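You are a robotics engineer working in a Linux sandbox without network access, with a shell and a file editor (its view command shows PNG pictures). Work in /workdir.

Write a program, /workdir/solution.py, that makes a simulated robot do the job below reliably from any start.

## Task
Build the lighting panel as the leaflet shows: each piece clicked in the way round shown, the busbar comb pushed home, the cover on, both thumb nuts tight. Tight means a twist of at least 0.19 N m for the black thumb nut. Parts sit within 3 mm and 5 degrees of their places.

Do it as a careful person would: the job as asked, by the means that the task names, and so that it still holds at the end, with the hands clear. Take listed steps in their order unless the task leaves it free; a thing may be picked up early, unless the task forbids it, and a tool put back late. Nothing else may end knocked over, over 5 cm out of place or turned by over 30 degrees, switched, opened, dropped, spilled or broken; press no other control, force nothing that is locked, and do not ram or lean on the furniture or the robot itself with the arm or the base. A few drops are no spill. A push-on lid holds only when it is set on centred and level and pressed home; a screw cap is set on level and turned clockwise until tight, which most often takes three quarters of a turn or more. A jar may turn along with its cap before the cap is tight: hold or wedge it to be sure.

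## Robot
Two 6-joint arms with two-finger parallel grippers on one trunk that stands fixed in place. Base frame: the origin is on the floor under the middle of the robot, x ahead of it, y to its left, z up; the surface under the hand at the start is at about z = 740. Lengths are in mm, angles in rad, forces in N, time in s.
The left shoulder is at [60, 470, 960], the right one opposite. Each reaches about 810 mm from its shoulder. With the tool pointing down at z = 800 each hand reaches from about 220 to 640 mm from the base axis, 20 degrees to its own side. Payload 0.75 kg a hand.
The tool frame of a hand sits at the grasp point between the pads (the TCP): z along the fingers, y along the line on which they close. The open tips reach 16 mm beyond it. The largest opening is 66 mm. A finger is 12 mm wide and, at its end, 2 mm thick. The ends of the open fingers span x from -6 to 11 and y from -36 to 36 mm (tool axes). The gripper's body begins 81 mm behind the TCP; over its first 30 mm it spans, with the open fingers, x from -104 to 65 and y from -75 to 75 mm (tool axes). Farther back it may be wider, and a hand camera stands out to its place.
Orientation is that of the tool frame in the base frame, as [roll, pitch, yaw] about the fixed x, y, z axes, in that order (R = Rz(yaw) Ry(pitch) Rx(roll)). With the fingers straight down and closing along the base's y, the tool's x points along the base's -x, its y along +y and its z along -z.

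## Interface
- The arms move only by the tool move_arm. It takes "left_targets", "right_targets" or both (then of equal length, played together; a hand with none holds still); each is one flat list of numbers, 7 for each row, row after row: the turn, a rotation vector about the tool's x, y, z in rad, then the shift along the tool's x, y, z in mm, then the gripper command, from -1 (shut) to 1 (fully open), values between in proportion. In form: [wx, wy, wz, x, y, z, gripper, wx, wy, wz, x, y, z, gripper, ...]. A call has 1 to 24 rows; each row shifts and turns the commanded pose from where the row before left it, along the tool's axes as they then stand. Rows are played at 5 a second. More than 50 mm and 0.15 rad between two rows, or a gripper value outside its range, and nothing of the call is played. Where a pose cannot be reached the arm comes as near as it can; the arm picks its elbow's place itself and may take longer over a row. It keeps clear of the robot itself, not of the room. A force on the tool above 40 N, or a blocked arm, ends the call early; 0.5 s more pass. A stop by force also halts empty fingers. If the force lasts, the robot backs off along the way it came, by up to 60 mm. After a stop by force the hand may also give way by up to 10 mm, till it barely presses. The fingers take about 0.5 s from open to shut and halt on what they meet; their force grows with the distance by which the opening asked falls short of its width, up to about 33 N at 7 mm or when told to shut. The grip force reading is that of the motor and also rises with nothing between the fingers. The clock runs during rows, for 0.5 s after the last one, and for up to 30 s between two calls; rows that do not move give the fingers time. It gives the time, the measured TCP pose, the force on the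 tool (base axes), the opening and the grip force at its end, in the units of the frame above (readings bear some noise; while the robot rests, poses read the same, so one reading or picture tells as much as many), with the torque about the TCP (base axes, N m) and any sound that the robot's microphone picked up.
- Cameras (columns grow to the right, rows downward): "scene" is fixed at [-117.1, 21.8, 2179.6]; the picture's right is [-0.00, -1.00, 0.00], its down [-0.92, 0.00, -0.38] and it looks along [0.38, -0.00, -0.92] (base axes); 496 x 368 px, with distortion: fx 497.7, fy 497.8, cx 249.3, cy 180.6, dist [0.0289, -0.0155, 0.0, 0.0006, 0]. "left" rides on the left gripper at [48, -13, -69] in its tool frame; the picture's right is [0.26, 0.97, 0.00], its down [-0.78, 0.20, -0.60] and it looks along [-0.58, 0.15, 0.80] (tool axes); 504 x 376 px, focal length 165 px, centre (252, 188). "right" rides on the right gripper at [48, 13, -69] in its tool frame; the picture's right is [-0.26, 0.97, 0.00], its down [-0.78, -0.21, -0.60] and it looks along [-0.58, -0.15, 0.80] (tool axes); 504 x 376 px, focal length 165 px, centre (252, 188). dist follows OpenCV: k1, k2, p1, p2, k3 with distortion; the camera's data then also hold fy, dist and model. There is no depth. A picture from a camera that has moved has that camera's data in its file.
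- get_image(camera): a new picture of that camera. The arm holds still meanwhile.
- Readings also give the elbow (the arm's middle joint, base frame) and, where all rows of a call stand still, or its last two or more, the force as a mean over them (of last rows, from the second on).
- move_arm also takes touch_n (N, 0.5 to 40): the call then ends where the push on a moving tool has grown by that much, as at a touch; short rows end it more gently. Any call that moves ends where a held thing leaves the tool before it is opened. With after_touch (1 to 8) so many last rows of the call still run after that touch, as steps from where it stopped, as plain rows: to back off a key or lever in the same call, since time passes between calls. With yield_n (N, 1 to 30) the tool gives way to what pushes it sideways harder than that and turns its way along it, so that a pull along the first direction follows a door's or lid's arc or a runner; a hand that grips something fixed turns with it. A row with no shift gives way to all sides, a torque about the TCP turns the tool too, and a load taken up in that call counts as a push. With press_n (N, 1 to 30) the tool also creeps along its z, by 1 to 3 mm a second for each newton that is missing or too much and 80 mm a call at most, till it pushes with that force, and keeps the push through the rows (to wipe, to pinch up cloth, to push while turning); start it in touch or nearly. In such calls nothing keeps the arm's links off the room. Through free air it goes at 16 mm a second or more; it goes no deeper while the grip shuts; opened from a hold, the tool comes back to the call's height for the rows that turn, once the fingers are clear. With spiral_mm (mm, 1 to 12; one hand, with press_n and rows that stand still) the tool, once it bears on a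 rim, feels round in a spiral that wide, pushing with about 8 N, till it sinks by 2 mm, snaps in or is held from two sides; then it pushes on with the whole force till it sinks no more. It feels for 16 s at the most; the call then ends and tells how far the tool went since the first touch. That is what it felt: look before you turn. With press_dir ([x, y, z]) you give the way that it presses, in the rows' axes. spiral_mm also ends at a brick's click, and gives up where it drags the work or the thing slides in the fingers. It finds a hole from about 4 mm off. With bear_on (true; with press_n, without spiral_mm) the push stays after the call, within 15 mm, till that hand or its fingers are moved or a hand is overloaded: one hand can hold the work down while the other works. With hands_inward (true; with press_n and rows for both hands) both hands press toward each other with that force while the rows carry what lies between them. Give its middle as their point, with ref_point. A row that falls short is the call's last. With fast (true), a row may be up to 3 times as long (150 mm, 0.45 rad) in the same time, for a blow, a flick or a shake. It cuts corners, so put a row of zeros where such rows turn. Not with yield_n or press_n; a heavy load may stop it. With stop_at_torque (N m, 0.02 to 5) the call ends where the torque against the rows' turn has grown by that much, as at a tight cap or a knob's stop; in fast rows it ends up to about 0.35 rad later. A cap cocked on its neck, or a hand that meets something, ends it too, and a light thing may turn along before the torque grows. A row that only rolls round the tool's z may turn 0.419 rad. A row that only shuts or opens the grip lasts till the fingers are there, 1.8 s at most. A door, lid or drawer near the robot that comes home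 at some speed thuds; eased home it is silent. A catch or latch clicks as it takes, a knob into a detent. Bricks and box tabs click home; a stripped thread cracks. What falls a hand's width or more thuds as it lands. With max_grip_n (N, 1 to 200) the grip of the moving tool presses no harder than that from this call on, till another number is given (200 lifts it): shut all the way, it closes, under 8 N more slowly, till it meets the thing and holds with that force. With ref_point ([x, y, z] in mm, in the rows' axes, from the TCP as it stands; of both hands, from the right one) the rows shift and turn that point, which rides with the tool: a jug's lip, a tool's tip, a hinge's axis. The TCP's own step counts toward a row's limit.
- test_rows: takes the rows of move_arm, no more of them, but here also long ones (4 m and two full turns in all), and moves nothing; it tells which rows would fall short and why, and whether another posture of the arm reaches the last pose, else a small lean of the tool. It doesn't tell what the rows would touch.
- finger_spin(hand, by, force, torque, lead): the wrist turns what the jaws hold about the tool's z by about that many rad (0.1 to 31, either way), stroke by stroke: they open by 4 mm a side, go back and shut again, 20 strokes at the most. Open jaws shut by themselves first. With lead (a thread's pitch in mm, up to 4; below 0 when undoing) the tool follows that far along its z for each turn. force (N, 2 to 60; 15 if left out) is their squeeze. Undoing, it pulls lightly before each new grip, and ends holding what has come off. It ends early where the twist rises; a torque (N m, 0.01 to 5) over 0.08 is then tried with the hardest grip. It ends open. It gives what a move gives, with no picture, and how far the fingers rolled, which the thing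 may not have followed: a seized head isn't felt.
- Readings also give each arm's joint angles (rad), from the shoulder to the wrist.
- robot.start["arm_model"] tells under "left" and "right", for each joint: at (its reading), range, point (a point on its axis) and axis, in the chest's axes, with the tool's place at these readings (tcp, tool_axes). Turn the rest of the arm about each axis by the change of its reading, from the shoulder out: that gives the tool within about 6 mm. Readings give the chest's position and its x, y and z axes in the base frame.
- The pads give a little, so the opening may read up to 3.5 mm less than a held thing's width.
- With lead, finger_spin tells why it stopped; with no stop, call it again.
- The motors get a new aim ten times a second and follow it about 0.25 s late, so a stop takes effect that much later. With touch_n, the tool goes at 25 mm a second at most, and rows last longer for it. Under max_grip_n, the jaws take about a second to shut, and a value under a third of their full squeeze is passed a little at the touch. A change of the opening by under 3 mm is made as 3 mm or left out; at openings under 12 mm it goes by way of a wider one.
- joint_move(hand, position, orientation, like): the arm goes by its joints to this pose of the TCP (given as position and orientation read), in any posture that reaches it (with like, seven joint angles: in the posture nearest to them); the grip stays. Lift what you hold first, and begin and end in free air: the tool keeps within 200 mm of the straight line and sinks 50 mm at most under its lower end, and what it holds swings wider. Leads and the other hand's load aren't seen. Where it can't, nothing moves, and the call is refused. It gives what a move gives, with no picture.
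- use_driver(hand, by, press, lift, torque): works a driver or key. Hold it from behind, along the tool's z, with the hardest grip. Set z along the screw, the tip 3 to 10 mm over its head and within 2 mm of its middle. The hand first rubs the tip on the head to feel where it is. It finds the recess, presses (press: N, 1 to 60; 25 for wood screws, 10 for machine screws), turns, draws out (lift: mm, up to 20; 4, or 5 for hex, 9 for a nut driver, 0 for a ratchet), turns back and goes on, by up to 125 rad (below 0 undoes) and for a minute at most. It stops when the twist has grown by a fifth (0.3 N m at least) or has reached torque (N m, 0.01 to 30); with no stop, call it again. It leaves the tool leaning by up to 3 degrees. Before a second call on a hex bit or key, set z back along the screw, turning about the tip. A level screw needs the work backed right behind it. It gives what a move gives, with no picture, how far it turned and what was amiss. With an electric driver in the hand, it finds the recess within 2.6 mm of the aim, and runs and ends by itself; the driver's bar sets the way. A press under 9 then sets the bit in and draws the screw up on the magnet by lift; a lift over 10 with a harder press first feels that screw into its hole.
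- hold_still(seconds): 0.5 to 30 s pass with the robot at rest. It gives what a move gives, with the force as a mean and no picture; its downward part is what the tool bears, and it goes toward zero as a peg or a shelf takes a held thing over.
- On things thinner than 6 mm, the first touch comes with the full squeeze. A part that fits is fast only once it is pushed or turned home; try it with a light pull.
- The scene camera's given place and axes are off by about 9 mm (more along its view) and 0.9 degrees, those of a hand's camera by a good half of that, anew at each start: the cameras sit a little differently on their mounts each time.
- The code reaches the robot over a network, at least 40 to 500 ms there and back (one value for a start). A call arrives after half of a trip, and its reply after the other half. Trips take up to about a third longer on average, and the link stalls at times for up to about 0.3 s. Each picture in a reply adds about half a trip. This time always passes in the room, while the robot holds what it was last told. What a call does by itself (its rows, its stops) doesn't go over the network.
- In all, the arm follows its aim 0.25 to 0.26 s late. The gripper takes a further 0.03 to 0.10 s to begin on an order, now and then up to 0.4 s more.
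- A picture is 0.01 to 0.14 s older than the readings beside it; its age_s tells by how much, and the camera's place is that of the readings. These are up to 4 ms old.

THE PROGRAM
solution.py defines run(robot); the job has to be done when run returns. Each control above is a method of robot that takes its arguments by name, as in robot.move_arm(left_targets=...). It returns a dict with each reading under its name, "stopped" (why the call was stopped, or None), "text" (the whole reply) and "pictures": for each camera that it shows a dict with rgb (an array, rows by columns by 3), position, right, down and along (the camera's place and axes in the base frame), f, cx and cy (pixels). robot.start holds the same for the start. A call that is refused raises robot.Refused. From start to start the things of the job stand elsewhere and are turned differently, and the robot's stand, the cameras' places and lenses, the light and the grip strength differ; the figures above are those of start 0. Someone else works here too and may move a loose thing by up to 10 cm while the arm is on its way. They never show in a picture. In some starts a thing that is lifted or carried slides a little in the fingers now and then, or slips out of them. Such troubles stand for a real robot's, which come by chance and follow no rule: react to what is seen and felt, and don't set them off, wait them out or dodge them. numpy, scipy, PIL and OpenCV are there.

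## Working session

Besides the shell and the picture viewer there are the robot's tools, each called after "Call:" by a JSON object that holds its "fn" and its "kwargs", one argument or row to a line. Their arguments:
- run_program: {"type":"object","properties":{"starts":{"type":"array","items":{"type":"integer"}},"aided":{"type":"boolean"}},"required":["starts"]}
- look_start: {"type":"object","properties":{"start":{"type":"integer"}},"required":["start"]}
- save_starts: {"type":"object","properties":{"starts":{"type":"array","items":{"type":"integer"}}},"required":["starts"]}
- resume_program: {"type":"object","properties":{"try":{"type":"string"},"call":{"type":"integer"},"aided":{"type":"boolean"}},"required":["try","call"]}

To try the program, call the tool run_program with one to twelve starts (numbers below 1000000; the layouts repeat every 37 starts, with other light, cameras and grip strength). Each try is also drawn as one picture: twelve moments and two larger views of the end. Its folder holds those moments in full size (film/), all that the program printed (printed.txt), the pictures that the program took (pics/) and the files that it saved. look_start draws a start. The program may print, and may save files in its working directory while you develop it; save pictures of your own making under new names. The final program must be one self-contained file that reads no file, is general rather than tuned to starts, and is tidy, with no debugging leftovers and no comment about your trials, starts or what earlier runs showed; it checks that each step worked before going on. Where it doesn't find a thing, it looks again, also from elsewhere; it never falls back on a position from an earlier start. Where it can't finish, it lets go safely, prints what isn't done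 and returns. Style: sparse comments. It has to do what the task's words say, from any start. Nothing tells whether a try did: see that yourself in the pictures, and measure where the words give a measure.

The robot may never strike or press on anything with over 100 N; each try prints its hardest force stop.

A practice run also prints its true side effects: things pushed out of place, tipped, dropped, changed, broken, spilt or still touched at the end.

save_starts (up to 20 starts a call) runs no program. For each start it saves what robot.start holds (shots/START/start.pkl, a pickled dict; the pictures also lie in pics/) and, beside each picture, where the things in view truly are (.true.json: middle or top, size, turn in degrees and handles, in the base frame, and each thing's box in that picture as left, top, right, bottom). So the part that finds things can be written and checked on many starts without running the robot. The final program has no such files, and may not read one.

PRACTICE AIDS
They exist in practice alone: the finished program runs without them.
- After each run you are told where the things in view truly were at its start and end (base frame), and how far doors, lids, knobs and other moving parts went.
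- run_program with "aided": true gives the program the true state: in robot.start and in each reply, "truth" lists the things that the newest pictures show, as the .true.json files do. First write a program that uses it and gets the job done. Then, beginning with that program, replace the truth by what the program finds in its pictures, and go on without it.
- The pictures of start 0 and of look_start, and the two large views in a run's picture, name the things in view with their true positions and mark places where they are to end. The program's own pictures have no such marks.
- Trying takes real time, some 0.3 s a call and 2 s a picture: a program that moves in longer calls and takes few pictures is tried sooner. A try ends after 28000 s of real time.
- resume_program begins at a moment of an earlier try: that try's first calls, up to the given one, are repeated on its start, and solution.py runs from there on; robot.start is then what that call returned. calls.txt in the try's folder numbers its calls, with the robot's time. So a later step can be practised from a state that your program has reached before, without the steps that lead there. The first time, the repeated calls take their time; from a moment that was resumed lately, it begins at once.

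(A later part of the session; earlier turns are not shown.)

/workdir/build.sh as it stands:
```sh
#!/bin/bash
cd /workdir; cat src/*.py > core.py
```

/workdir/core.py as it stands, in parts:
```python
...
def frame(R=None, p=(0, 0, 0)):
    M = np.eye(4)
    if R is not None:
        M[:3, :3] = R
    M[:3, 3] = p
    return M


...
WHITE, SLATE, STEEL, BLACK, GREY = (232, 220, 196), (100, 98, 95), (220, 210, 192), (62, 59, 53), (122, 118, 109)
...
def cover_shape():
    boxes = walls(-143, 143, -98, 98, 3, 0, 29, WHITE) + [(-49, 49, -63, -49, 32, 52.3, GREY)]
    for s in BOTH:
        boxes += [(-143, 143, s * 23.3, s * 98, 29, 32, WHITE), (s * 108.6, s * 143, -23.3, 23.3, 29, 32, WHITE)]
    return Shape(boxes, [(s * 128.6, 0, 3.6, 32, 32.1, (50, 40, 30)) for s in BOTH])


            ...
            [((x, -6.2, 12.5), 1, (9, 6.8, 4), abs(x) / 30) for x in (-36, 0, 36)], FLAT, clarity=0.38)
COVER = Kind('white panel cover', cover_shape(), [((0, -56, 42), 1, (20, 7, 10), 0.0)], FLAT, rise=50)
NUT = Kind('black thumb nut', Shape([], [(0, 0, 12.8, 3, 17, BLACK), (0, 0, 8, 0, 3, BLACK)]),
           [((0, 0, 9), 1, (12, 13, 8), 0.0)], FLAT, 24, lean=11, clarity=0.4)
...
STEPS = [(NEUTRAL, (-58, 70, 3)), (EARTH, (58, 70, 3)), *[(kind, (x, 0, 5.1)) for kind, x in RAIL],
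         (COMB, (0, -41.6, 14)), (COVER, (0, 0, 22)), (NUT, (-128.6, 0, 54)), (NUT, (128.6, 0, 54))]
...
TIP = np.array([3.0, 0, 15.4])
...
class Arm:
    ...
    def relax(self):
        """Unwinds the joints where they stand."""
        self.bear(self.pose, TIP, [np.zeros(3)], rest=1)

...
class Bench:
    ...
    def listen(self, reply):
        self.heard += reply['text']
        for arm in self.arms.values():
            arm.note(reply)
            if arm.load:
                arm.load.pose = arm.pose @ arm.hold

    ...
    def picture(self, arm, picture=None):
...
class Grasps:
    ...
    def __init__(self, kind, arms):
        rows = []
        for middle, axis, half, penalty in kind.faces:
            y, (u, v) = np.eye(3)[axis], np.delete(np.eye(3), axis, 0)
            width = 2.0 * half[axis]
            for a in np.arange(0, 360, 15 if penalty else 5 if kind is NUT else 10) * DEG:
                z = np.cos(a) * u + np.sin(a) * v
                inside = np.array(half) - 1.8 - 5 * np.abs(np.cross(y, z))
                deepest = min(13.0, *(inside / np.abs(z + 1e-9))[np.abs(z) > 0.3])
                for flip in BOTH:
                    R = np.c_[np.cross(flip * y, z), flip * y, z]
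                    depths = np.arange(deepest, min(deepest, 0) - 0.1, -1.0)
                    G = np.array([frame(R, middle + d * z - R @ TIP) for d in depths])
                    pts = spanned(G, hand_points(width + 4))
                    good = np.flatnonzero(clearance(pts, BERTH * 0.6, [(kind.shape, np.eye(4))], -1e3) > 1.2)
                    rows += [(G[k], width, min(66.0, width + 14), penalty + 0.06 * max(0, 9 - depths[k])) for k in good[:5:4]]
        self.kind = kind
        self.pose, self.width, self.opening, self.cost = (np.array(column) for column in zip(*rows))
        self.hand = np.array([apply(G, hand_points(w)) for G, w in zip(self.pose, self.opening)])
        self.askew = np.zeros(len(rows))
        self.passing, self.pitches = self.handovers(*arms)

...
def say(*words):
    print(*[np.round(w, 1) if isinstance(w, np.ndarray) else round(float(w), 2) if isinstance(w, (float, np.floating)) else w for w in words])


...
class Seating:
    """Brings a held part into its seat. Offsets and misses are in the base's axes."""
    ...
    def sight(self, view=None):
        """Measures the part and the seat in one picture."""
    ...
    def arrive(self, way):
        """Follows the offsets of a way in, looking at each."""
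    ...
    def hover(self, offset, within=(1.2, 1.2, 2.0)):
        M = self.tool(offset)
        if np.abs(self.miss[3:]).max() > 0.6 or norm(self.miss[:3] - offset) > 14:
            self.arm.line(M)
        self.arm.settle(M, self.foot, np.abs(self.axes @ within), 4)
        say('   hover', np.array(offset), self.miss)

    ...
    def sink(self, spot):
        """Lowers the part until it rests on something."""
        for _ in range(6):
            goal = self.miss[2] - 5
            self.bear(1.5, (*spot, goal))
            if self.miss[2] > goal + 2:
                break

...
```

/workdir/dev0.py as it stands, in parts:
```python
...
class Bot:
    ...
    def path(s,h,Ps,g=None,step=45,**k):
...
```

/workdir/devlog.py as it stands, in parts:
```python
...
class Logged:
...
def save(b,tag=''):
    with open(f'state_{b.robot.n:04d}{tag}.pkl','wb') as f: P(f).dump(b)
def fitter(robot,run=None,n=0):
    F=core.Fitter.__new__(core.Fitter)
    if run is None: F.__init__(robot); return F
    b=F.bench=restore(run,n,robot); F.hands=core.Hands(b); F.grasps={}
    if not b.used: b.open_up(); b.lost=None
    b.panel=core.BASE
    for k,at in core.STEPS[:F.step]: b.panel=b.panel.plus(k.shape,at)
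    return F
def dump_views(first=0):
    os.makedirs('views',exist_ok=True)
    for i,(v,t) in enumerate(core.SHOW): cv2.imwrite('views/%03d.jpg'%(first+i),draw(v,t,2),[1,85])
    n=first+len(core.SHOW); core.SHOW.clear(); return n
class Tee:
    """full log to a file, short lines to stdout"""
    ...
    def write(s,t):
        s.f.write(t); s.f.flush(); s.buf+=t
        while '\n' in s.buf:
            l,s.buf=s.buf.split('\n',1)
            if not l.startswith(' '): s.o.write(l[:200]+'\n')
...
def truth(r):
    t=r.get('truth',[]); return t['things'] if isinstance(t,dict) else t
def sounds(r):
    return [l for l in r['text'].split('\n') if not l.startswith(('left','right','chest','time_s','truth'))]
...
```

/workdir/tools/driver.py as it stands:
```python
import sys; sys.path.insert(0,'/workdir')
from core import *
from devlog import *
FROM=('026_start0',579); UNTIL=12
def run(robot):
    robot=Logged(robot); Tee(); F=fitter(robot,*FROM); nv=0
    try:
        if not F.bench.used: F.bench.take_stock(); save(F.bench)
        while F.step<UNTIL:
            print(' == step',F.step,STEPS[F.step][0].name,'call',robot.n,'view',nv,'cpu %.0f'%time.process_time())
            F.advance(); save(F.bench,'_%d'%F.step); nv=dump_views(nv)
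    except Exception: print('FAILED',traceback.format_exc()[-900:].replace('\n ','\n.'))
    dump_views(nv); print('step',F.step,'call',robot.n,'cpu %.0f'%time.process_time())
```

View /workdir/v/a.png

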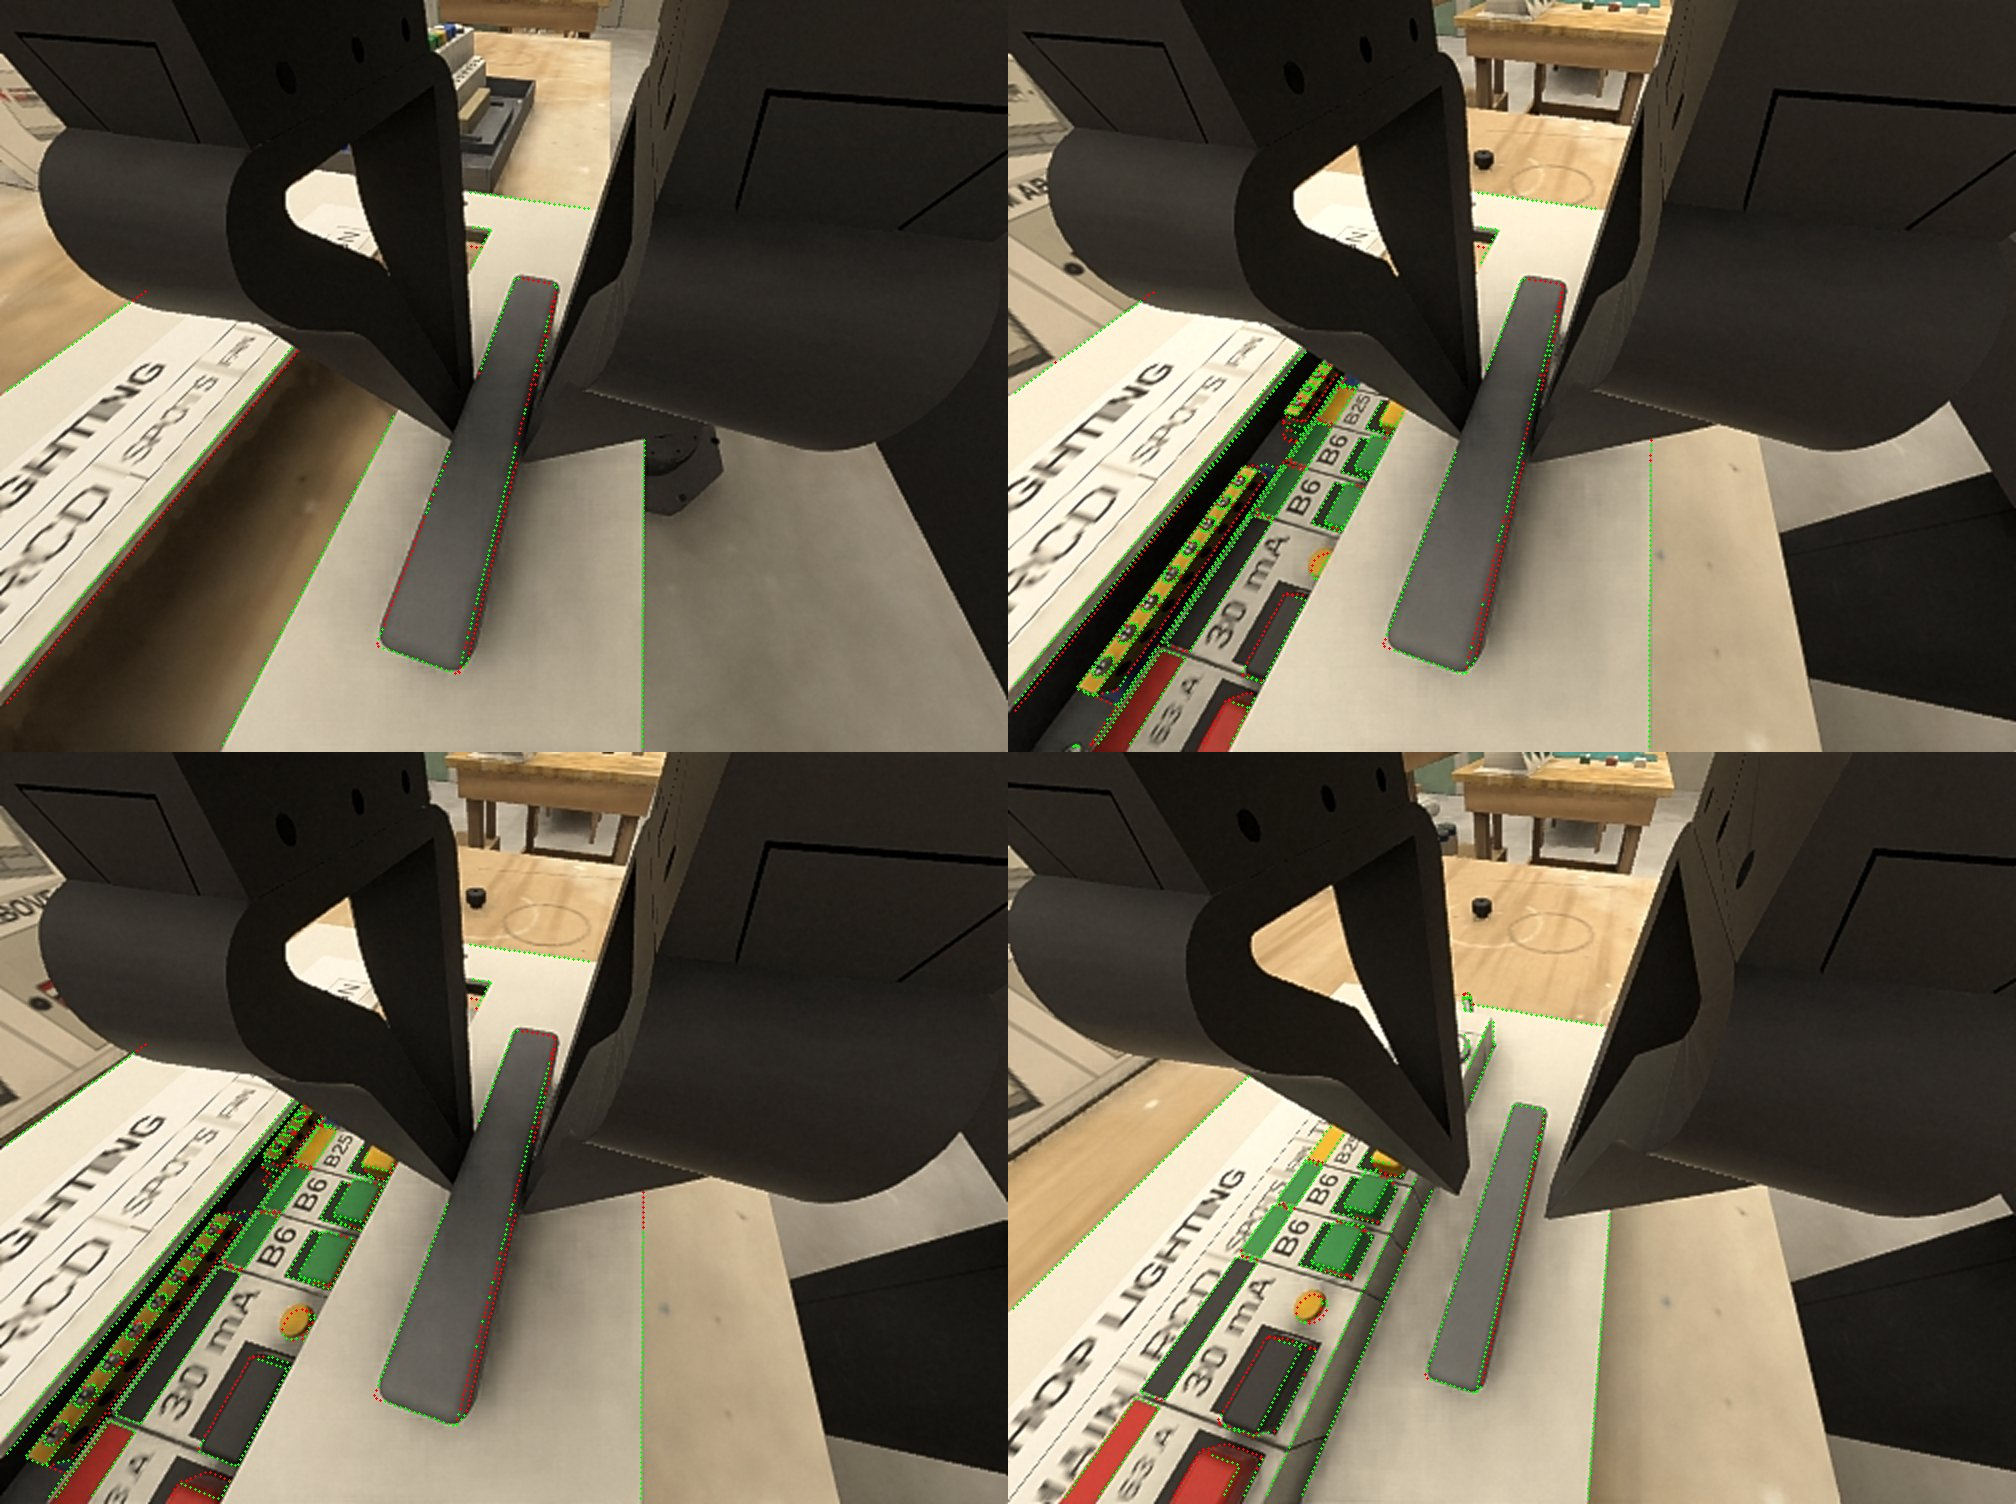

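```bash
cd /workdir; python - <<'EOF'
p='/workdir/src/30_parts.py'; s=open(p).read()
s=s.replace("(-49, 49, -63, -49, 32, 52.3, GREY)","(-49, 49, -63.6, -48.4, 32, 51.6, GREY)").replace("[((0, -56, 42), 1, (20, 7, 10), 0.0)]","[((0, -56, 42), 1, (20, 8, 10), 0.0)]")
open(p,'w').write(s)
p='/workdir/src/80_plan.py'; s=open(p).read()
s=s.replace("G = np.array([frame(R, middle + d * z - R @ TIP) for d in depths])","G = np.array([frame(R, middle + d * z - R @ (TIP * [kind is not NUT, 1, 1])) for d in depths])")
open(p,'w').write(s)
EOF
./build.sh; cp solution.py tools/driver.py; cat > solution.py <<'EOF'
import sys; sys.path.insert(0,'/workdir')
from core import *
from devlog import *
FROM=('031_start0',926)
def run(robot):
    robot=Logged(robot); Tee(); F=fitter(robot,*FROM); b=F.bench
    try:
        for i in range(6):
            plan=F.plan(NUT,STEPS[15][1],[])
            what, arm, k, pose = plan.moves[0]
            grasp = plan.grasps.pose[k], plan.grasps.width[k], plan.grasps.opening[k]
            say(' ', ' '.join(w + a.hand[0].upper() for w, a, _, _ in plan.moves), k, 'cost', plan.cost,grasp[0])
            if what=='fit': break
            {'take':F.hands.take,'set':F.hands.lay}[what](arm,plan.thing,grasp,pose)
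        s=Seating(F.hands,arm,pose); s.arrive([(0,0,32),(0,0,21)]); s.hover((0,0,18),(.7,.7,1.5)); s.sight(); save(b,'_a')
        s.sink((0,0)); s.arm.relax(); s.sight(); save(b,'_b')
        def nut(r): return [(t['centre'],t['yaw'],t['tilt']) for t in truth(r) if 'nut' in t['name'] and t['centre'][2]>760]
        print(' ',nut(robot.last),arm.read)
        for by in (0.6,1.5,3):
            r=robot.finger_spin(hand=arm.hand,by=by,lead=1.0,torque=0.25); b.listen(r)
            print(' ',by,sounds(r),nut(r),arm.read,arm.width,s.miss,r['time_s'],r[arm.hand+'_torque'])
            b.picture(arm)
    except Exception: print('FAILED',traceback.format_exc()[-900:].replace('\n ','\n.'))
    dump_views(0); print('call',robot.n)
EOF
```

```text
(no output)
```

Call:
{"fn": "resume_program", "kwargs": {
  "try": "031_start0",
  "call": 926,
  "aided": true
}}

```text
start 0: the program ran to its end; ended at 1976 s after 36 calls; force stops 0; side effects: lb nut2 is still touched; picture: runs/032_start0/film.png
truly, at the start (base frame, mm): busbar comb middle [332.0, 77.0, 748.0], turned 89.0 degrees; white panel cover middle [408.0, 410.0, 766.0], turned -91.0 degrees; blue neutral bar middle [574.0, 322.0, 748.0], turned -150.0 degrees; green earth bar middle [698.0, 419.0, 748.0], turned -154.0 degrees; red main switch middle [504.0, -431.0, 758.0], turned 16.0 degrees; black earth leakage trip middle [407.0, -116.0, 758.0], turned -13.0 degrees; green breaker middle [367.0, -265.0, 778.0], turned -91.0 degrees; green breaker middle [597.0, -148.0, 778.0], turned -80.0 degrees; yellow breaker middle [398.0, -327.0, 778.0], turned -68.0 degrees; blue breaker middle [334.0, -210.0, 778.0], turned -81.0 degrees; blue breaker middle [521.0, -268.0, 778.0], turned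 -107.0 degrees; grey time switch middle [634.0, -293.0, 758.0], turned -170.0 degrees; white blanking piece middle [320.0, -61.0, 749.0], turned -166.0 degrees; black end stop middle [636.0, -68.0, 745.0], turned -52.0 degrees; black thumb nut middle [766.0, -360.0, 748.0], turned 75.0 degrees; black thumb nut middle [555.0, -335.0, 748.0], turned 175.0 degrees
truly, at the end (base frame, mm): white panel cover middle [475.0, 75.0, 790.0], turned -90.0 degrees; red main switch middle [475.0, 165.0, 784.0], turned -90.0 degrees; black earth leakage trip middle [475.0, 129.0, 784.0], turned -90.0 degrees; green breaker middle [475.0, 102.0, 784.0], turned -90.0 degrees; green breaker middle [475.0, 84.0, 784.0], turned -90.0 degrees; yellow breaker middle [475.0, 66.0, 784.0], turned -90.0 degrees; blue breaker middle [475.0, 30.0, 784.0], turned -90.0 degrees; blue breaker middle [475.0, 48.0, 784.0], turned -90.0 degrees; grey time switch middle [475.0, 3.0, 782.0], turned -90.0 degrees; white blanking piece middle [475.0, -24.0, 779.0], turned 90.0 degrees; black thumb nut middle [766.0, -360.0, 748.0], turned 75.0 degrees; black thumb nut middle [486.0, -45.0, 805.0], turned -74.0 degrees; leaflet middle [825.0, 85.0, 873.0], turned -96.0 degrees
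call 962
```

```bash
cd /workdir; cut -c1-450 runs/032_start0/log.txt; ls runs/032_start0
```

```text
  takeR fitR 189 cost 1.83 [[-1.   0.  -0.   0. ]
 [ 0.   1.  -0.   0. ]
 [ 0.   0.  -1.  22.2]
 [ 0.   0.   0.   1. ]]
   look 0.48 0.5 1.0 [ 0.6 -0.5 -0.8  0.   0.  -0. ] inf
   in [-0.6 -0.2 -0.7 -0.   0.6  0. ] width 24.8 26.0
   held 0.38 0.57 [-2.4  4.8 -5.   4.   1.7  0.1] 24.8 inf
  fitR 248 cost 1.45 [[-1.   0.  -0.1 -3.7]
 [ 0.   1.   0.   0.7]
 [ 0.1  0.  -1.  26.8]
 [ 0.   0.   0.   1. ]]
   held 0.6 0.67 [-0.2 -0.2 -0.2  7.9  0.3  1.2] 24.8 inf
   panel 0.55 [ 1.1  1.4 -0.5  0.3 -0.  -0.4] miss [ 1.3 -0.7 30.7 -0.2  7.9  1.4]
   hover [ 0  0 21] [-0.   0.2 20.3  0.1  0.1 -0.2]
   held 0.63 0.64 [-0.   0.1  0.1  0.5  0.   0.2] 24.8 inf
   panel 0.52 [ 1.7  1.4 -0.6  0.2 -0.  -0.6] miss [-0.1  0.1 20.3  0.1  0.7  0.2]
   hover [ 0  0 18] [ 0.1 -1.3 20.  -0.1  0.1 -0.3]
   held 0.65 0.67 [-0.  -0.1 -0.   0.5  0.   0.2] 24.8 inf
   panel 0.52 [ 1.4  1.6 -0.3  0.2 -0.  -0.5] miss [ 0.4 -1.3 19.8 -0.1  0.6 -0.2]
   bear 1.5 [ 0.   0.  14.8] [ 1.6 -1.2  7.7 -0.5 -0.2 -0.3] [5.4 6.8 5.1]
   bear 1.5 [0.  0.  2.7] [-0.  -0.3  6.9 -0.   0.1 -0.1] [-5.7 -6.6  7.4]
   held 0.61 0.63 [-0.   0.2  0.8 -1.1  0.2  0.3] 24.8 inf
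   panel 0.53 [ 1.9  1.4 -0.1  0.1 -0.  -0.6] miss [-1.7  0.7  9.9 -0.  -0.5  0.3]
  [([477.0, -47.0, 818.0], -44.0, 10)] [ 0.83  1.15  0.43 -0.08  1.57  2.49]
  0.6 ['fingers rolled: 0.0', 'strokes: 0', 'stopped: the grip shut on nothing'] [([486.0, -51.0, 806.0], -83.0, 85)] [ 0.81  1.14  0.46 -0.09  1.55  2.34] 16.8 [ 8.55 10.86  5.83 -0.27 -1.19  8.15] 1916.2 [-0.02, 0.06, 0.04]
  1.5 ['fingers rolled: 0.244', 'strokes: 3', 'stopped: the arm has no room for the strokes'] [([490.0, -47.0, 824.0], -125.0, 87)] [ 0.81  1.19  0.32 -0.07  1.62  3.06] 16.8 [ -0.16  10.8   17.64   2.55   1.9  -33.53] 1946.4 [0.0, -0.05, 0.03]
  3 ['fingers rolled: 0.0', 'strokes: 0', 'stopped: the grip shut on nothing'] [([486.0, -45.0, 805.0], -74.0, 50)] [ 0.81  1.16  0.38 -0.07  1.6   2.32] 0.0 [ 5.23 10.3  17.04 -0.72 -0.47  8.87] 1975.3 [-0.03, 0.03, 0.02]
call 962
calls.pkl
calls.txt
film
film.png
log.txt
pics
printed.txt
solution.py
state_0952_a.pkl
state_0956_b.pkl
views
```

```bash
cd /workdir && ls && wc -l src/*.py && cat build.sh && cat tools/driver.py
```

```text
__pycache__
base0.pkl
body.pkl
build.sh
core.py
dev0.py
devlog.py
fing.pkl
gt.pkl
params.pkl
params0.pkl
pics
runs
shots
solution.py
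src
start0
tools
v
    89 src/10_geom.py
   119 src/20_shape.py
   109 src/30_parts.py
   212 src/40_view.py
    96 src/45_hand.py
   269 src/50_arm.py
   103 src/60_sight.py
   183 src/65_find.py
   234 src/70_bench.py
   222 src/80_plan.py
   163 src/90_job.py
   222 src/92_fit.py
  2021 total
#!/bin/bash
cd /workdir; cat src/*.py > core.py
import sys; sys.path.insert(0,'/workdir')
from core import *
from devlog import *
FROM=('030_start0',852); UNTIL=14
def run(robot):
    robot=Logged(robot); Tee(); F=fitter(robot,*FROM); nv=0
    try:
        if not F.bench.used: F.bench.take_stock(); save(F.bench)
        while F.step<UNTIL:
            print(' == step',F.step,STEPS[F.step][0].name,'call',robot.n,'view',nv,'cpu %.0f'%time.process_time())
            F.advance(); save(F.bench,'_%d'%F.step); nv=dump_views(nv)
    except Exception: print('FAILED',traceback.format_exc()[-900:].replace('\n ','\n.'))
    dump_views(nv); print('step',F.step,'call',robot.n,'cpu %.0f'%time.process_time())
```

```bash
cd /workdir && cat src/10_geom.py src/20_shape.py src/30_parts.py
```

```text
"""Builds the lighting panel: two bars, ten rail pieces, the comb, the cover and two thumb nuts."""
import copy
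import itertools

import cv2
import numpy as np
from scipy.spatial.transform import Rotation

DEG = np.pi / 180
TABLE = 740.0
HANDS = ('left', 'right')
X, Y, Z = np.eye(3)


# ---------------------------------------------------------------- poses

def rot(v):
    a = float(np.sqrt(v[0] * v[0] + v[1] * v[1] + v[2] * v[2]))
    if a < 1e-12:
        return np.eye(3)
    k = np.array([[0, -v[2], v[1]], [v[2], 0, -v[0]], [-v[1], v[0], 0]]) / a
    return np.eye(3) + np.sin(a) * k + (1 - np.cos(a)) * k @ k


def rotvec(R):
    return Rotation.from_matrix(R[:3, :3]).as_rotvec()


def frame(R=None, p=(0, 0, 0)):
    M = np.eye(4)
    if R is not None:
        M[:3, :3] = R
    M[:3, 3] = p
    return M


def inv(M):
    return frame(M[:3, :3].T, -M[:3, :3].T @ M[:3, 3])


def apply(M, pts):
    return np.asarray(pts, float) @ M[:3, :3].T + M[:3, 3]


def spanned(M, pts):
    """Points that ride with each of a stack of poses."""
    return pts @ np.swapaxes(M[..., :3, :3], -1, -2) + M[..., None, :3, 3]


def shifted(M, d):
    return frame(M[:3, :3], M[:3, 3] + d)


def back(M, distance):
    return shifted(M, -distance * M[:3, 2])


def twisted(M, t, about):
    """M turned by t[3:] about a point and shifted by t[:3], both in the outer axes."""
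    R = rot(t[3:])
    return frame(R @ M[:3, :3], about + R @ (M[:3, 3] - about) + t[:3])


def gap(A, B, point=(0, 0, 0)):
    """The twist, about a point that rides with A, which takes A to B."""
    return np.r_[apply(B, point) - apply(A, point), rotvec(B[:3, :3] @ A[:3, :3].T)]


def carry(src, dst):
    """Matrix that restates a twist about src as a twist about dst."""
    r = np.asarray(dst) - src
    A = np.eye(6)
    A[:3, 3:] = [[0, r[2], -r[1]], [-r[2], 0, r[0]], [r[1], -r[0], 0]]
    return A


def norm(v):
    return float(np.linalg.norm(v))


def unit(v):
    return np.asarray(v, float) / max(norm(v), 1e-9)


def spread(mm, deg):
    """Covariance of a twist from its deviations in mm and degrees."""
    return np.diag(np.r_[np.ones(3) * mm, np.ones(3) * deg * DEG] ** 2)


# ---------------------------------------------------------------- shapes

CORNERS = np.array(list(itertools.product((0, 1), repeat=3)))
BOX_EDGES = np.array([(a, b) for a in range(8) for b in range(a) if bin(a ^ b).count('1') == 1])
RING = np.c_[np.cos(np.arange(17) * np.pi / 8), np.sin(np.arange(17) * np.pi / 8), np.zeros(17)]


class Shape:
    """Boxes (x0, x1, y0, y1, z0, z1, colour) and upright cylinders (x, y, radius, z0, z1, colour)."""

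    def __init__(self, boxes, cylinders=()):
        self.boxes, self.cylinders = list(boxes), list(cylinders)
        rows = self.boxes + [(x - r, x + r, y - r, y + r, a, b, c) for x, y, r, a, b, c in cylinders]
        span = np.sort(np.array([r[:6] for r in rows], float).reshape(-1, 3, 2), axis=2)
        self.lo, self.hi = span[..., 0], span[..., 1]
        self.colour = np.array([r[6] for r in rows], float)
        self.round = np.arange(len(rows)) >= len(boxes)
        self.bounds = np.array([self.lo.min(0), self.hi.max(0)])
        self.centre, self.corners = self.bounds.mean(0), self.bounds[0] + CORNERS * (self.bounds[1] - self.bounds[0])
        self.radius = norm(self.bounds[1] - self.centre)
        lines = []
        for lo, hi, is_round in zip(self.lo, self.hi, self.round):
            flat = hi[2] - lo[2] < 0.5
            if is_round:
                for z in (hi[2],) if flat else (lo[2], hi[2]):
                    ring = RING * (hi[0] - lo[0]) * 0.506 + np.r_[(lo + hi)[:2] / 2, z]
                    lines += list(zip(ring[:-1], ring[1:]))
            else:
                lines += [e for e in (lo + CORNERS * (hi - lo))[BOX_EDGES] if not flat or e[:, 2].min() == hi[2]]
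        self.lines = np.array(lines)

    def plus(self, other, at):
        """This shape with another one added at a place."""
        x, y, z = at
        return Shape(self.boxes + [(*np.add(b[:6], (x, x, y, y, z, z)), b[6]) for b in other.boxes],
                     self.cylinders + [(*np.add(c[:5], (x, y, 0, z, z)), c[5]) for c in other.cylinders])

    def segments(self, eye):
        """Its edges, with the outlines that the cylinders show to this eye."""
        lines = [self.lines]
        for lo, hi in zip(self.lo[self.round], self.hi[self.round]):
            mid, r = (lo + hi)[:2] / 2, (hi[0] - lo[0]) / 2
            d = eye[:2] - mid
            turn = np.arccos(min(1.0, r / max(norm(d), 1e-6)))
            for a in np.arctan2(d[1], d[0]) + np.array([turn, -turn]):
                p = mid + r * np.array([np.cos(a), np.sin(a)])
                lines.append([[np.r_[p, lo[2]], np.r_[p, hi[2]]]])
        return np.concatenate(lines)

    def hit(self, eye, rays):
        """Depth, colour and normal where the rays first meet it."""
        rays = np.where(np.abs(rays) < 1e-7, 1e-7, rays).astype(np.float32)
        near, far = [], []
        for k in range(3):
            a = np.outer(1 / rays[:, k], (self.lo[:, k] - eye[k]).astype(np.float32))
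            b = np.outer(1 / rays[:, k], (self.hi[:, k] - eye[k]).astype(np.float32))
            near.append(np.minimum(a, b))
            far.append(np.maximum(a, b))
        if self.round.any():
            c = (self.lo + self.hi)[self.round, :2] / 2 - eye[:2]
            r = (self.hi - self.lo)[self.round, 0] / 2
            a = (rays[:, :2] ** 2).sum(1)[:, None]
            b = rays[:, :2] @ c.T
            disc = b * b - a * ((c * c).sum(1) - r * r)
            root = np.sqrt(np.maximum(disc, 0))
            near[0][:, self.round] = near[1][:, self.round] = np.where(disc > 0, (b - root) / a, np.inf)
            far[0][:, self.round] = far[1][:, self.round] = (b + root) / a
        t = np.maximum(np.maximum(near[0], near[1]), near[2])
        t[(t > np.minimum(np.minimum(far[0], far[1]), far[2])) | (t < 0)] = np.inf
        i, k = np.arange(len(rays)), t.argmin(1)
        axis = np.argmax([n[i, k] for n in near], axis=0)
        return t[i, k], self.colour[k], -np.eye(3)[axis] * np.sign(rays)

    def distance(self, pts):
        """Distance from the points to it; negative inside."""
        d = np.abs(pts[:, None] - (self.lo + self.hi) / 2) - (self.hi - self.lo) / 2
        if self.round.any():
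            r = (self.hi - self.lo)[self.round, 0] / 2
            d[:, self.round, 0] = np.hypot(d[:, self.round, 0] + r, d[:, self.round, 1] + r) - r
            d[:, self.round, 1] = -1e3
        return (np.sqrt((np.maximum(d, 0) ** 2).sum(2)) + np.minimum(d.max(2), 0)).min(1)


def skin(shape, pitch):
    """Points over a shape's surface."""
    pts = []
    for lo, hi, is_round in zip(shape.lo, shape.hi, shape.round):
        u = np.array(list(itertools.product(*[np.linspace(0, 1, 2 + int(d / pitch) + is_round) for d in hi - lo])))
        u = u[((u == 0) | (u == 1)).any(1)] - 0.5
        if is_round:
            u[:, :2] /= np.maximum(2 * np.linalg.norm(u[:, :2], axis=1), 1)[:, None]
        if hi[2] - lo[2] > 0.5:
            pts.append(lo + (u + 0.5) * (hi - lo))
    return np.concatenate(pts)


WOOD = np.array([200.0, 168, 122])


def cast(things, eye, rays):
    """Depth, expected colour and index of what the rays meet among (shape, pose) pairs; -1 is the bench."""
    depth = np.where(rays[:, 2] < -1e-6, (TABLE - eye[2]) / np.minimum(rays[:, 2], -1e-6), 1e6)
    colour = np.tile(WOOD, (len(rays), 1))
    owner = np.full(len(rays), -1)
    length = np.linalg.norm(rays, axis=1)
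    for k, (shape, pose) in enumerate(things):
        c = apply(pose, shape.centre) - eye
        near = np.flatnonzero(c @ c - np.maximum(rays @ c / length, 0) ** 2 < shape.radius ** 2)
        if not len(near):
            continue
        t, col, normal = shape.hit((eye - pose[:3, 3]) @ pose[:3, :3], rays[near] @ pose[:3, :3])
        up = (normal @ pose[2, :3])[:, None]
        col = col * (np.array([0.6, 0.565, 0.52]) + np.where(up > 0, up * [0.4, 0.435, 0.48], up * 0.2))
        first = t < depth[near]
        near = near[first]
        depth[near], colour[near], owner[near] = t[first], col[first], k
    return depth, colour, owner


# ---------------------------------------------------------------- the kit
# Frame of each part as it is fitted: x along the rail, y away from the robot, z up from its foot.

WHITE, SLATE, STEEL, BLACK, GREY = (232, 220, 196), (100, 98, 95), (220, 210, 192), (62, 59, 53), (122, 118, 109)
RED, YELLOW, GREEN, BLUE = (197, 60, 48), (239, 182, 45), (68, 146, 72), (66, 100, 172)
BRASS, CREAM, COPPER = (185, 140, 50), (222, 196, 146), (185, 100, 48)
BOTH = (-1, 1)
HALF_TURN = frame(rot(Z * np.pi))


def walls(x0, x1, y0, y1, t, z0, z1, colour):
    return [(x0, x1, y0, y0 + t, z0, z1, colour), (x0, x1, y1 - t, y1, z0, z1, colour),
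            (x0, x0 + t, y0 + t, y1 - t, z0, z1, colour), (x1 - t, x1, y0 + t, y1 - t, z0, z1, colour)]


def base_shape():
    shelf = (116, 113, 108)
    boxes = [(-141, 141, -96, 96, 0, 3, SLATE), *walls(-143, 143, -98, 98, 3, 0, 22, SLATE),
             *walls(-107.4, -8.6, 57.3, 82.7, 4.3, 3, 7.7, BLUE), *walls(8.6, 107.4, 57.3, 82.7, 4.3, 3, 7.7, GREEN),
             (-108.2, 108.2, 42.5, 56, 3, 3.2, WHITE), (-60.2, 60.2, -81.2, -42.9, 3, 14, shelf),
             (-108.2, 120.3, -12.5, 12.5, 3, 4, STEEL), (-116.7, -108.2, -25.6, 25.6, 3, 39, SLATE)]
    for s in BOTH:
        boxes += [(s * 54.3, s * 60.2, -69.3, -43, 14, 19, shelf), (-108.2, 120.3, s * 12.5, s * 17.5, 9.5, 10.5, STEEL),
                  (-108.2, 120.3, s * 12.5, s * 13.5, 3, 9.5, STEEL)]
    rounds = [c for s in BOTH for c in ((s * 128.6, 0, 7.2, 3, 51, SLATE), (s * 128.6, 0, 2.4, 51, 68.5, STEEL))]
    return Shape(boxes, rounds + [(s * 123.8, t * 78.9, 2.5, 4, 4.4, (170, 170, 170)) for s in BOTH for t in BOTH])


def saddle(w, y, z, colour):
    """A body with a slot for the rail."""
    return [(-w, w, -y, y, 5.4, z, colour)] + [(-w, w, s * 17.9, s * y, 0, 5.4, colour) for s in BOTH]


def module(w, lever=None, colour=None, boxes=(), rounds=(), y=41):
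    boxes = saddle(w, y, 44, WHITE) + [(-w, w, -22.5, 22.5, 44, 68, WHITE), *boxes]
    if lever:
        boxes += [(*lever, -17.6, -7.6, 68, 76.6, colour), (0.5 - w, w - 0.5, 13.6, 21, 68, 68.2, colour)]
    if y > 40:
        rounds = [(x, s * 32, 3.8, 44, 44.2, (85, 80, 72)) for x in ((-9, 9) if w > 10 else (0,)) for s in BOTH] + list(rounds)
    return Shape(boxes, rounds)


def cover_shape():
    boxes = walls(-143, 143, -98, 98, 3, 0, 29, WHITE) + [(-49, 49, -63.6, -48.4, 32, 51.6, GREY)]
    for s in BOTH:
        boxes += [(-143, 143, s * 23.3, s * 98, 29, 32, WHITE), (s * 108.6, s * 143, -23.3, 23.3, 29, 32, WHITE)]
    return Shape(boxes, [(s * 128.6, 0, 3.6, 32, 32.1, (50, 40, 30)) for s in BOTH])


BASE = base_shape()
FLAT, ON_SIDE, ON_END = [np.eye(3)], [rot(Y * s * np.pi / 2) for s in BOTH], [rot(X * s * np.pi / 2) for s in BOTH]


class Kind:
    """A sort of part. Each of its faces is (middle, closing axis, half sizes of the face pair's box, penalty)."""

    def __init__(self, name, shape, faces, rests, turns=1, rise=20, lean=50, clarity=0.48):
        self.name, self.shape, self.faces, self.rests, self.clarity = name, shape, faces, rests, clarity
        self.rise, self.lean = rise, lean * DEG
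        self.skin = skin(shape, max(12, shape.radius / 7))
        self.turns = [frame(rot(Z * 2 * np.pi * k / turns)) for k in range(turns)]

    def resting(self, R, xy, level=TABLE):
        low = ((self.shape.lo[:, None] + CORNERS * (self.shape.hi - self.shape.lo)[:, None]) @ R[2]).min()
        return frame(R, np.r_[xy[:2] - (R @ self.shape.centre)[:2], level - low])


def rail_kind(name, w, y=41, turns=1, **looks):
    faces = [((0, 0, 56), 1, (w, 22.5, 12), 0.0), ((0, 0, 30), 0, (w, y, 28), 0.5)]
    faces += [((0, s * (y + 22.5) / 2, 22), 2, (w, (y - 22.5) / 2, 22), 1.5) for s in BOTH]
    return Kind(name, module(w, y=y, **looks), faces, FLAT + ON_SIDE, turns, clarity=0.38 if w < 10 and y > 40 else 0.48)


def breaker(name, colour):
    return rail_kind(name, 8.9, lever=(-6.4, 6.4), colour=colour, boxes=[(-6.9, 6.9, -16, 0.5, 68, 68.2, BLACK)])


def bar(name, colour):
    shape = Shape([(-45, 45, -8, 8, 0, 18, colour), (-42, 42, -4, 4, 18, 26, BRASS)],
                  [(x, 0, 3, 26, 26.2, (85, 80, 72)) for x in range(-35, 36, 10)])
    faces = [((x, 0, 11.5), 1, (20, 8, 6.8), abs(x) / 40) for x in (-22, 0, 22)]
    faces += [((x, 0, 13), 2, (15, 8, 13), 0.2) for x in (-24, 24)]
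    return Kind(name, shape, faces, FLAT + ON_END, 2, clarity=0.4)


MAIN = rail_kind('red main switch', 17.9, lever=(-15.6, 15.6), colour=RED)
TRIP = rail_kind('black earth leakage trip', 17.9, lever=(-15.5, 1.6), colour=BLACK, rounds=[(10, -11.4, 3.5, 68, 71, YELLOW)])
TIMER = rail_kind('grey time switch', 17.9, boxes=[(-17.4, 17.4, 13.6, 21, 68, 68.2, (165, 160, 150))],
                  rounds=[(0, -9, 11.5, 68, 72.5, (150, 142, 128)), (0, -9, 9.3, 72.5, 72.8, WHITE)])
BLANK = rail_kind('white blanking piece', 8.9, y=32, turns=2)
GREEN_BREAKER, YELLOW_BREAKER = breaker('green breaker', GREEN), breaker('yellow breaker', YELLOW)
BLUE_BREAKER = breaker('blue breaker', BLUE)
NEUTRAL, EARTH = bar('blue neutral bar', BLUE), bar('green earth bar', GREEN)
STOP = Kind('black end stop', Shape(saddle(4.8, 25.7, 35.7, BLACK)),
            [((0, 0, 25.7), 1, (5, 25.7, 10), 0.0), ((0, 0, 22), 0, (4.8, 26, 14), 0.5), ((0, 0, 20.5), 2, (5, 12, 15.1), 1.0)],
            FLAT + ON_SIDE, 2)
COMB = Kind('busbar comb', Shape([(-53.5, 53.5, -13, 0.6, 0, 16.5, CREAM)]
                                 + [(x - 2.4, x + 2.4, 0.6, 12.2, 8, 10.8, COPPER) for x in range(-45, 46, 18)]),
            [((x, -6.2, 12.5), 1, (9, 6.8, 4), abs(x) / 30) for x in (-36, 0, 36)], FLAT, clarity=0.38)
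COVER = Kind('white panel cover', cover_shape(), [((0, -56, 42), 1, (20, 8, 10), 0.0)], FLAT, rise=50)
NUT = Kind('black thumb nut', Shape([], [(0, 0, 12.8, 3, 17, BLACK), (0, 0, 8, 0, 3, BLACK)]),
           [((0, 0, 9), 1, (12, 13, 8), 0.0)], FLAT, 24, lean=11, clarity=0.4)

RAIL = [(MAIN, -90), (TRIP, -54), (GREEN_BREAKER, -27), (GREEN_BREAKER, -9), (YELLOW_BREAKER, 9), (BLUE_BREAKER, 27),
        (BLUE_BREAKER, 45), (TIMER, 72), (BLANK, 99), (STOP, 113)]
STEPS = [(NEUTRAL, (-58, 70, 3)), (EARTH, (58, 70, 3)), *[(kind, (x, 0, 5.1)) for kind, x in RAIL],
         (COMB, (0, -41.6, 14)), (COVER, (0, 0, 22)), (NUT, (-128.6, 0, 54)), (NUT, (128.6, 0, 54))]
```

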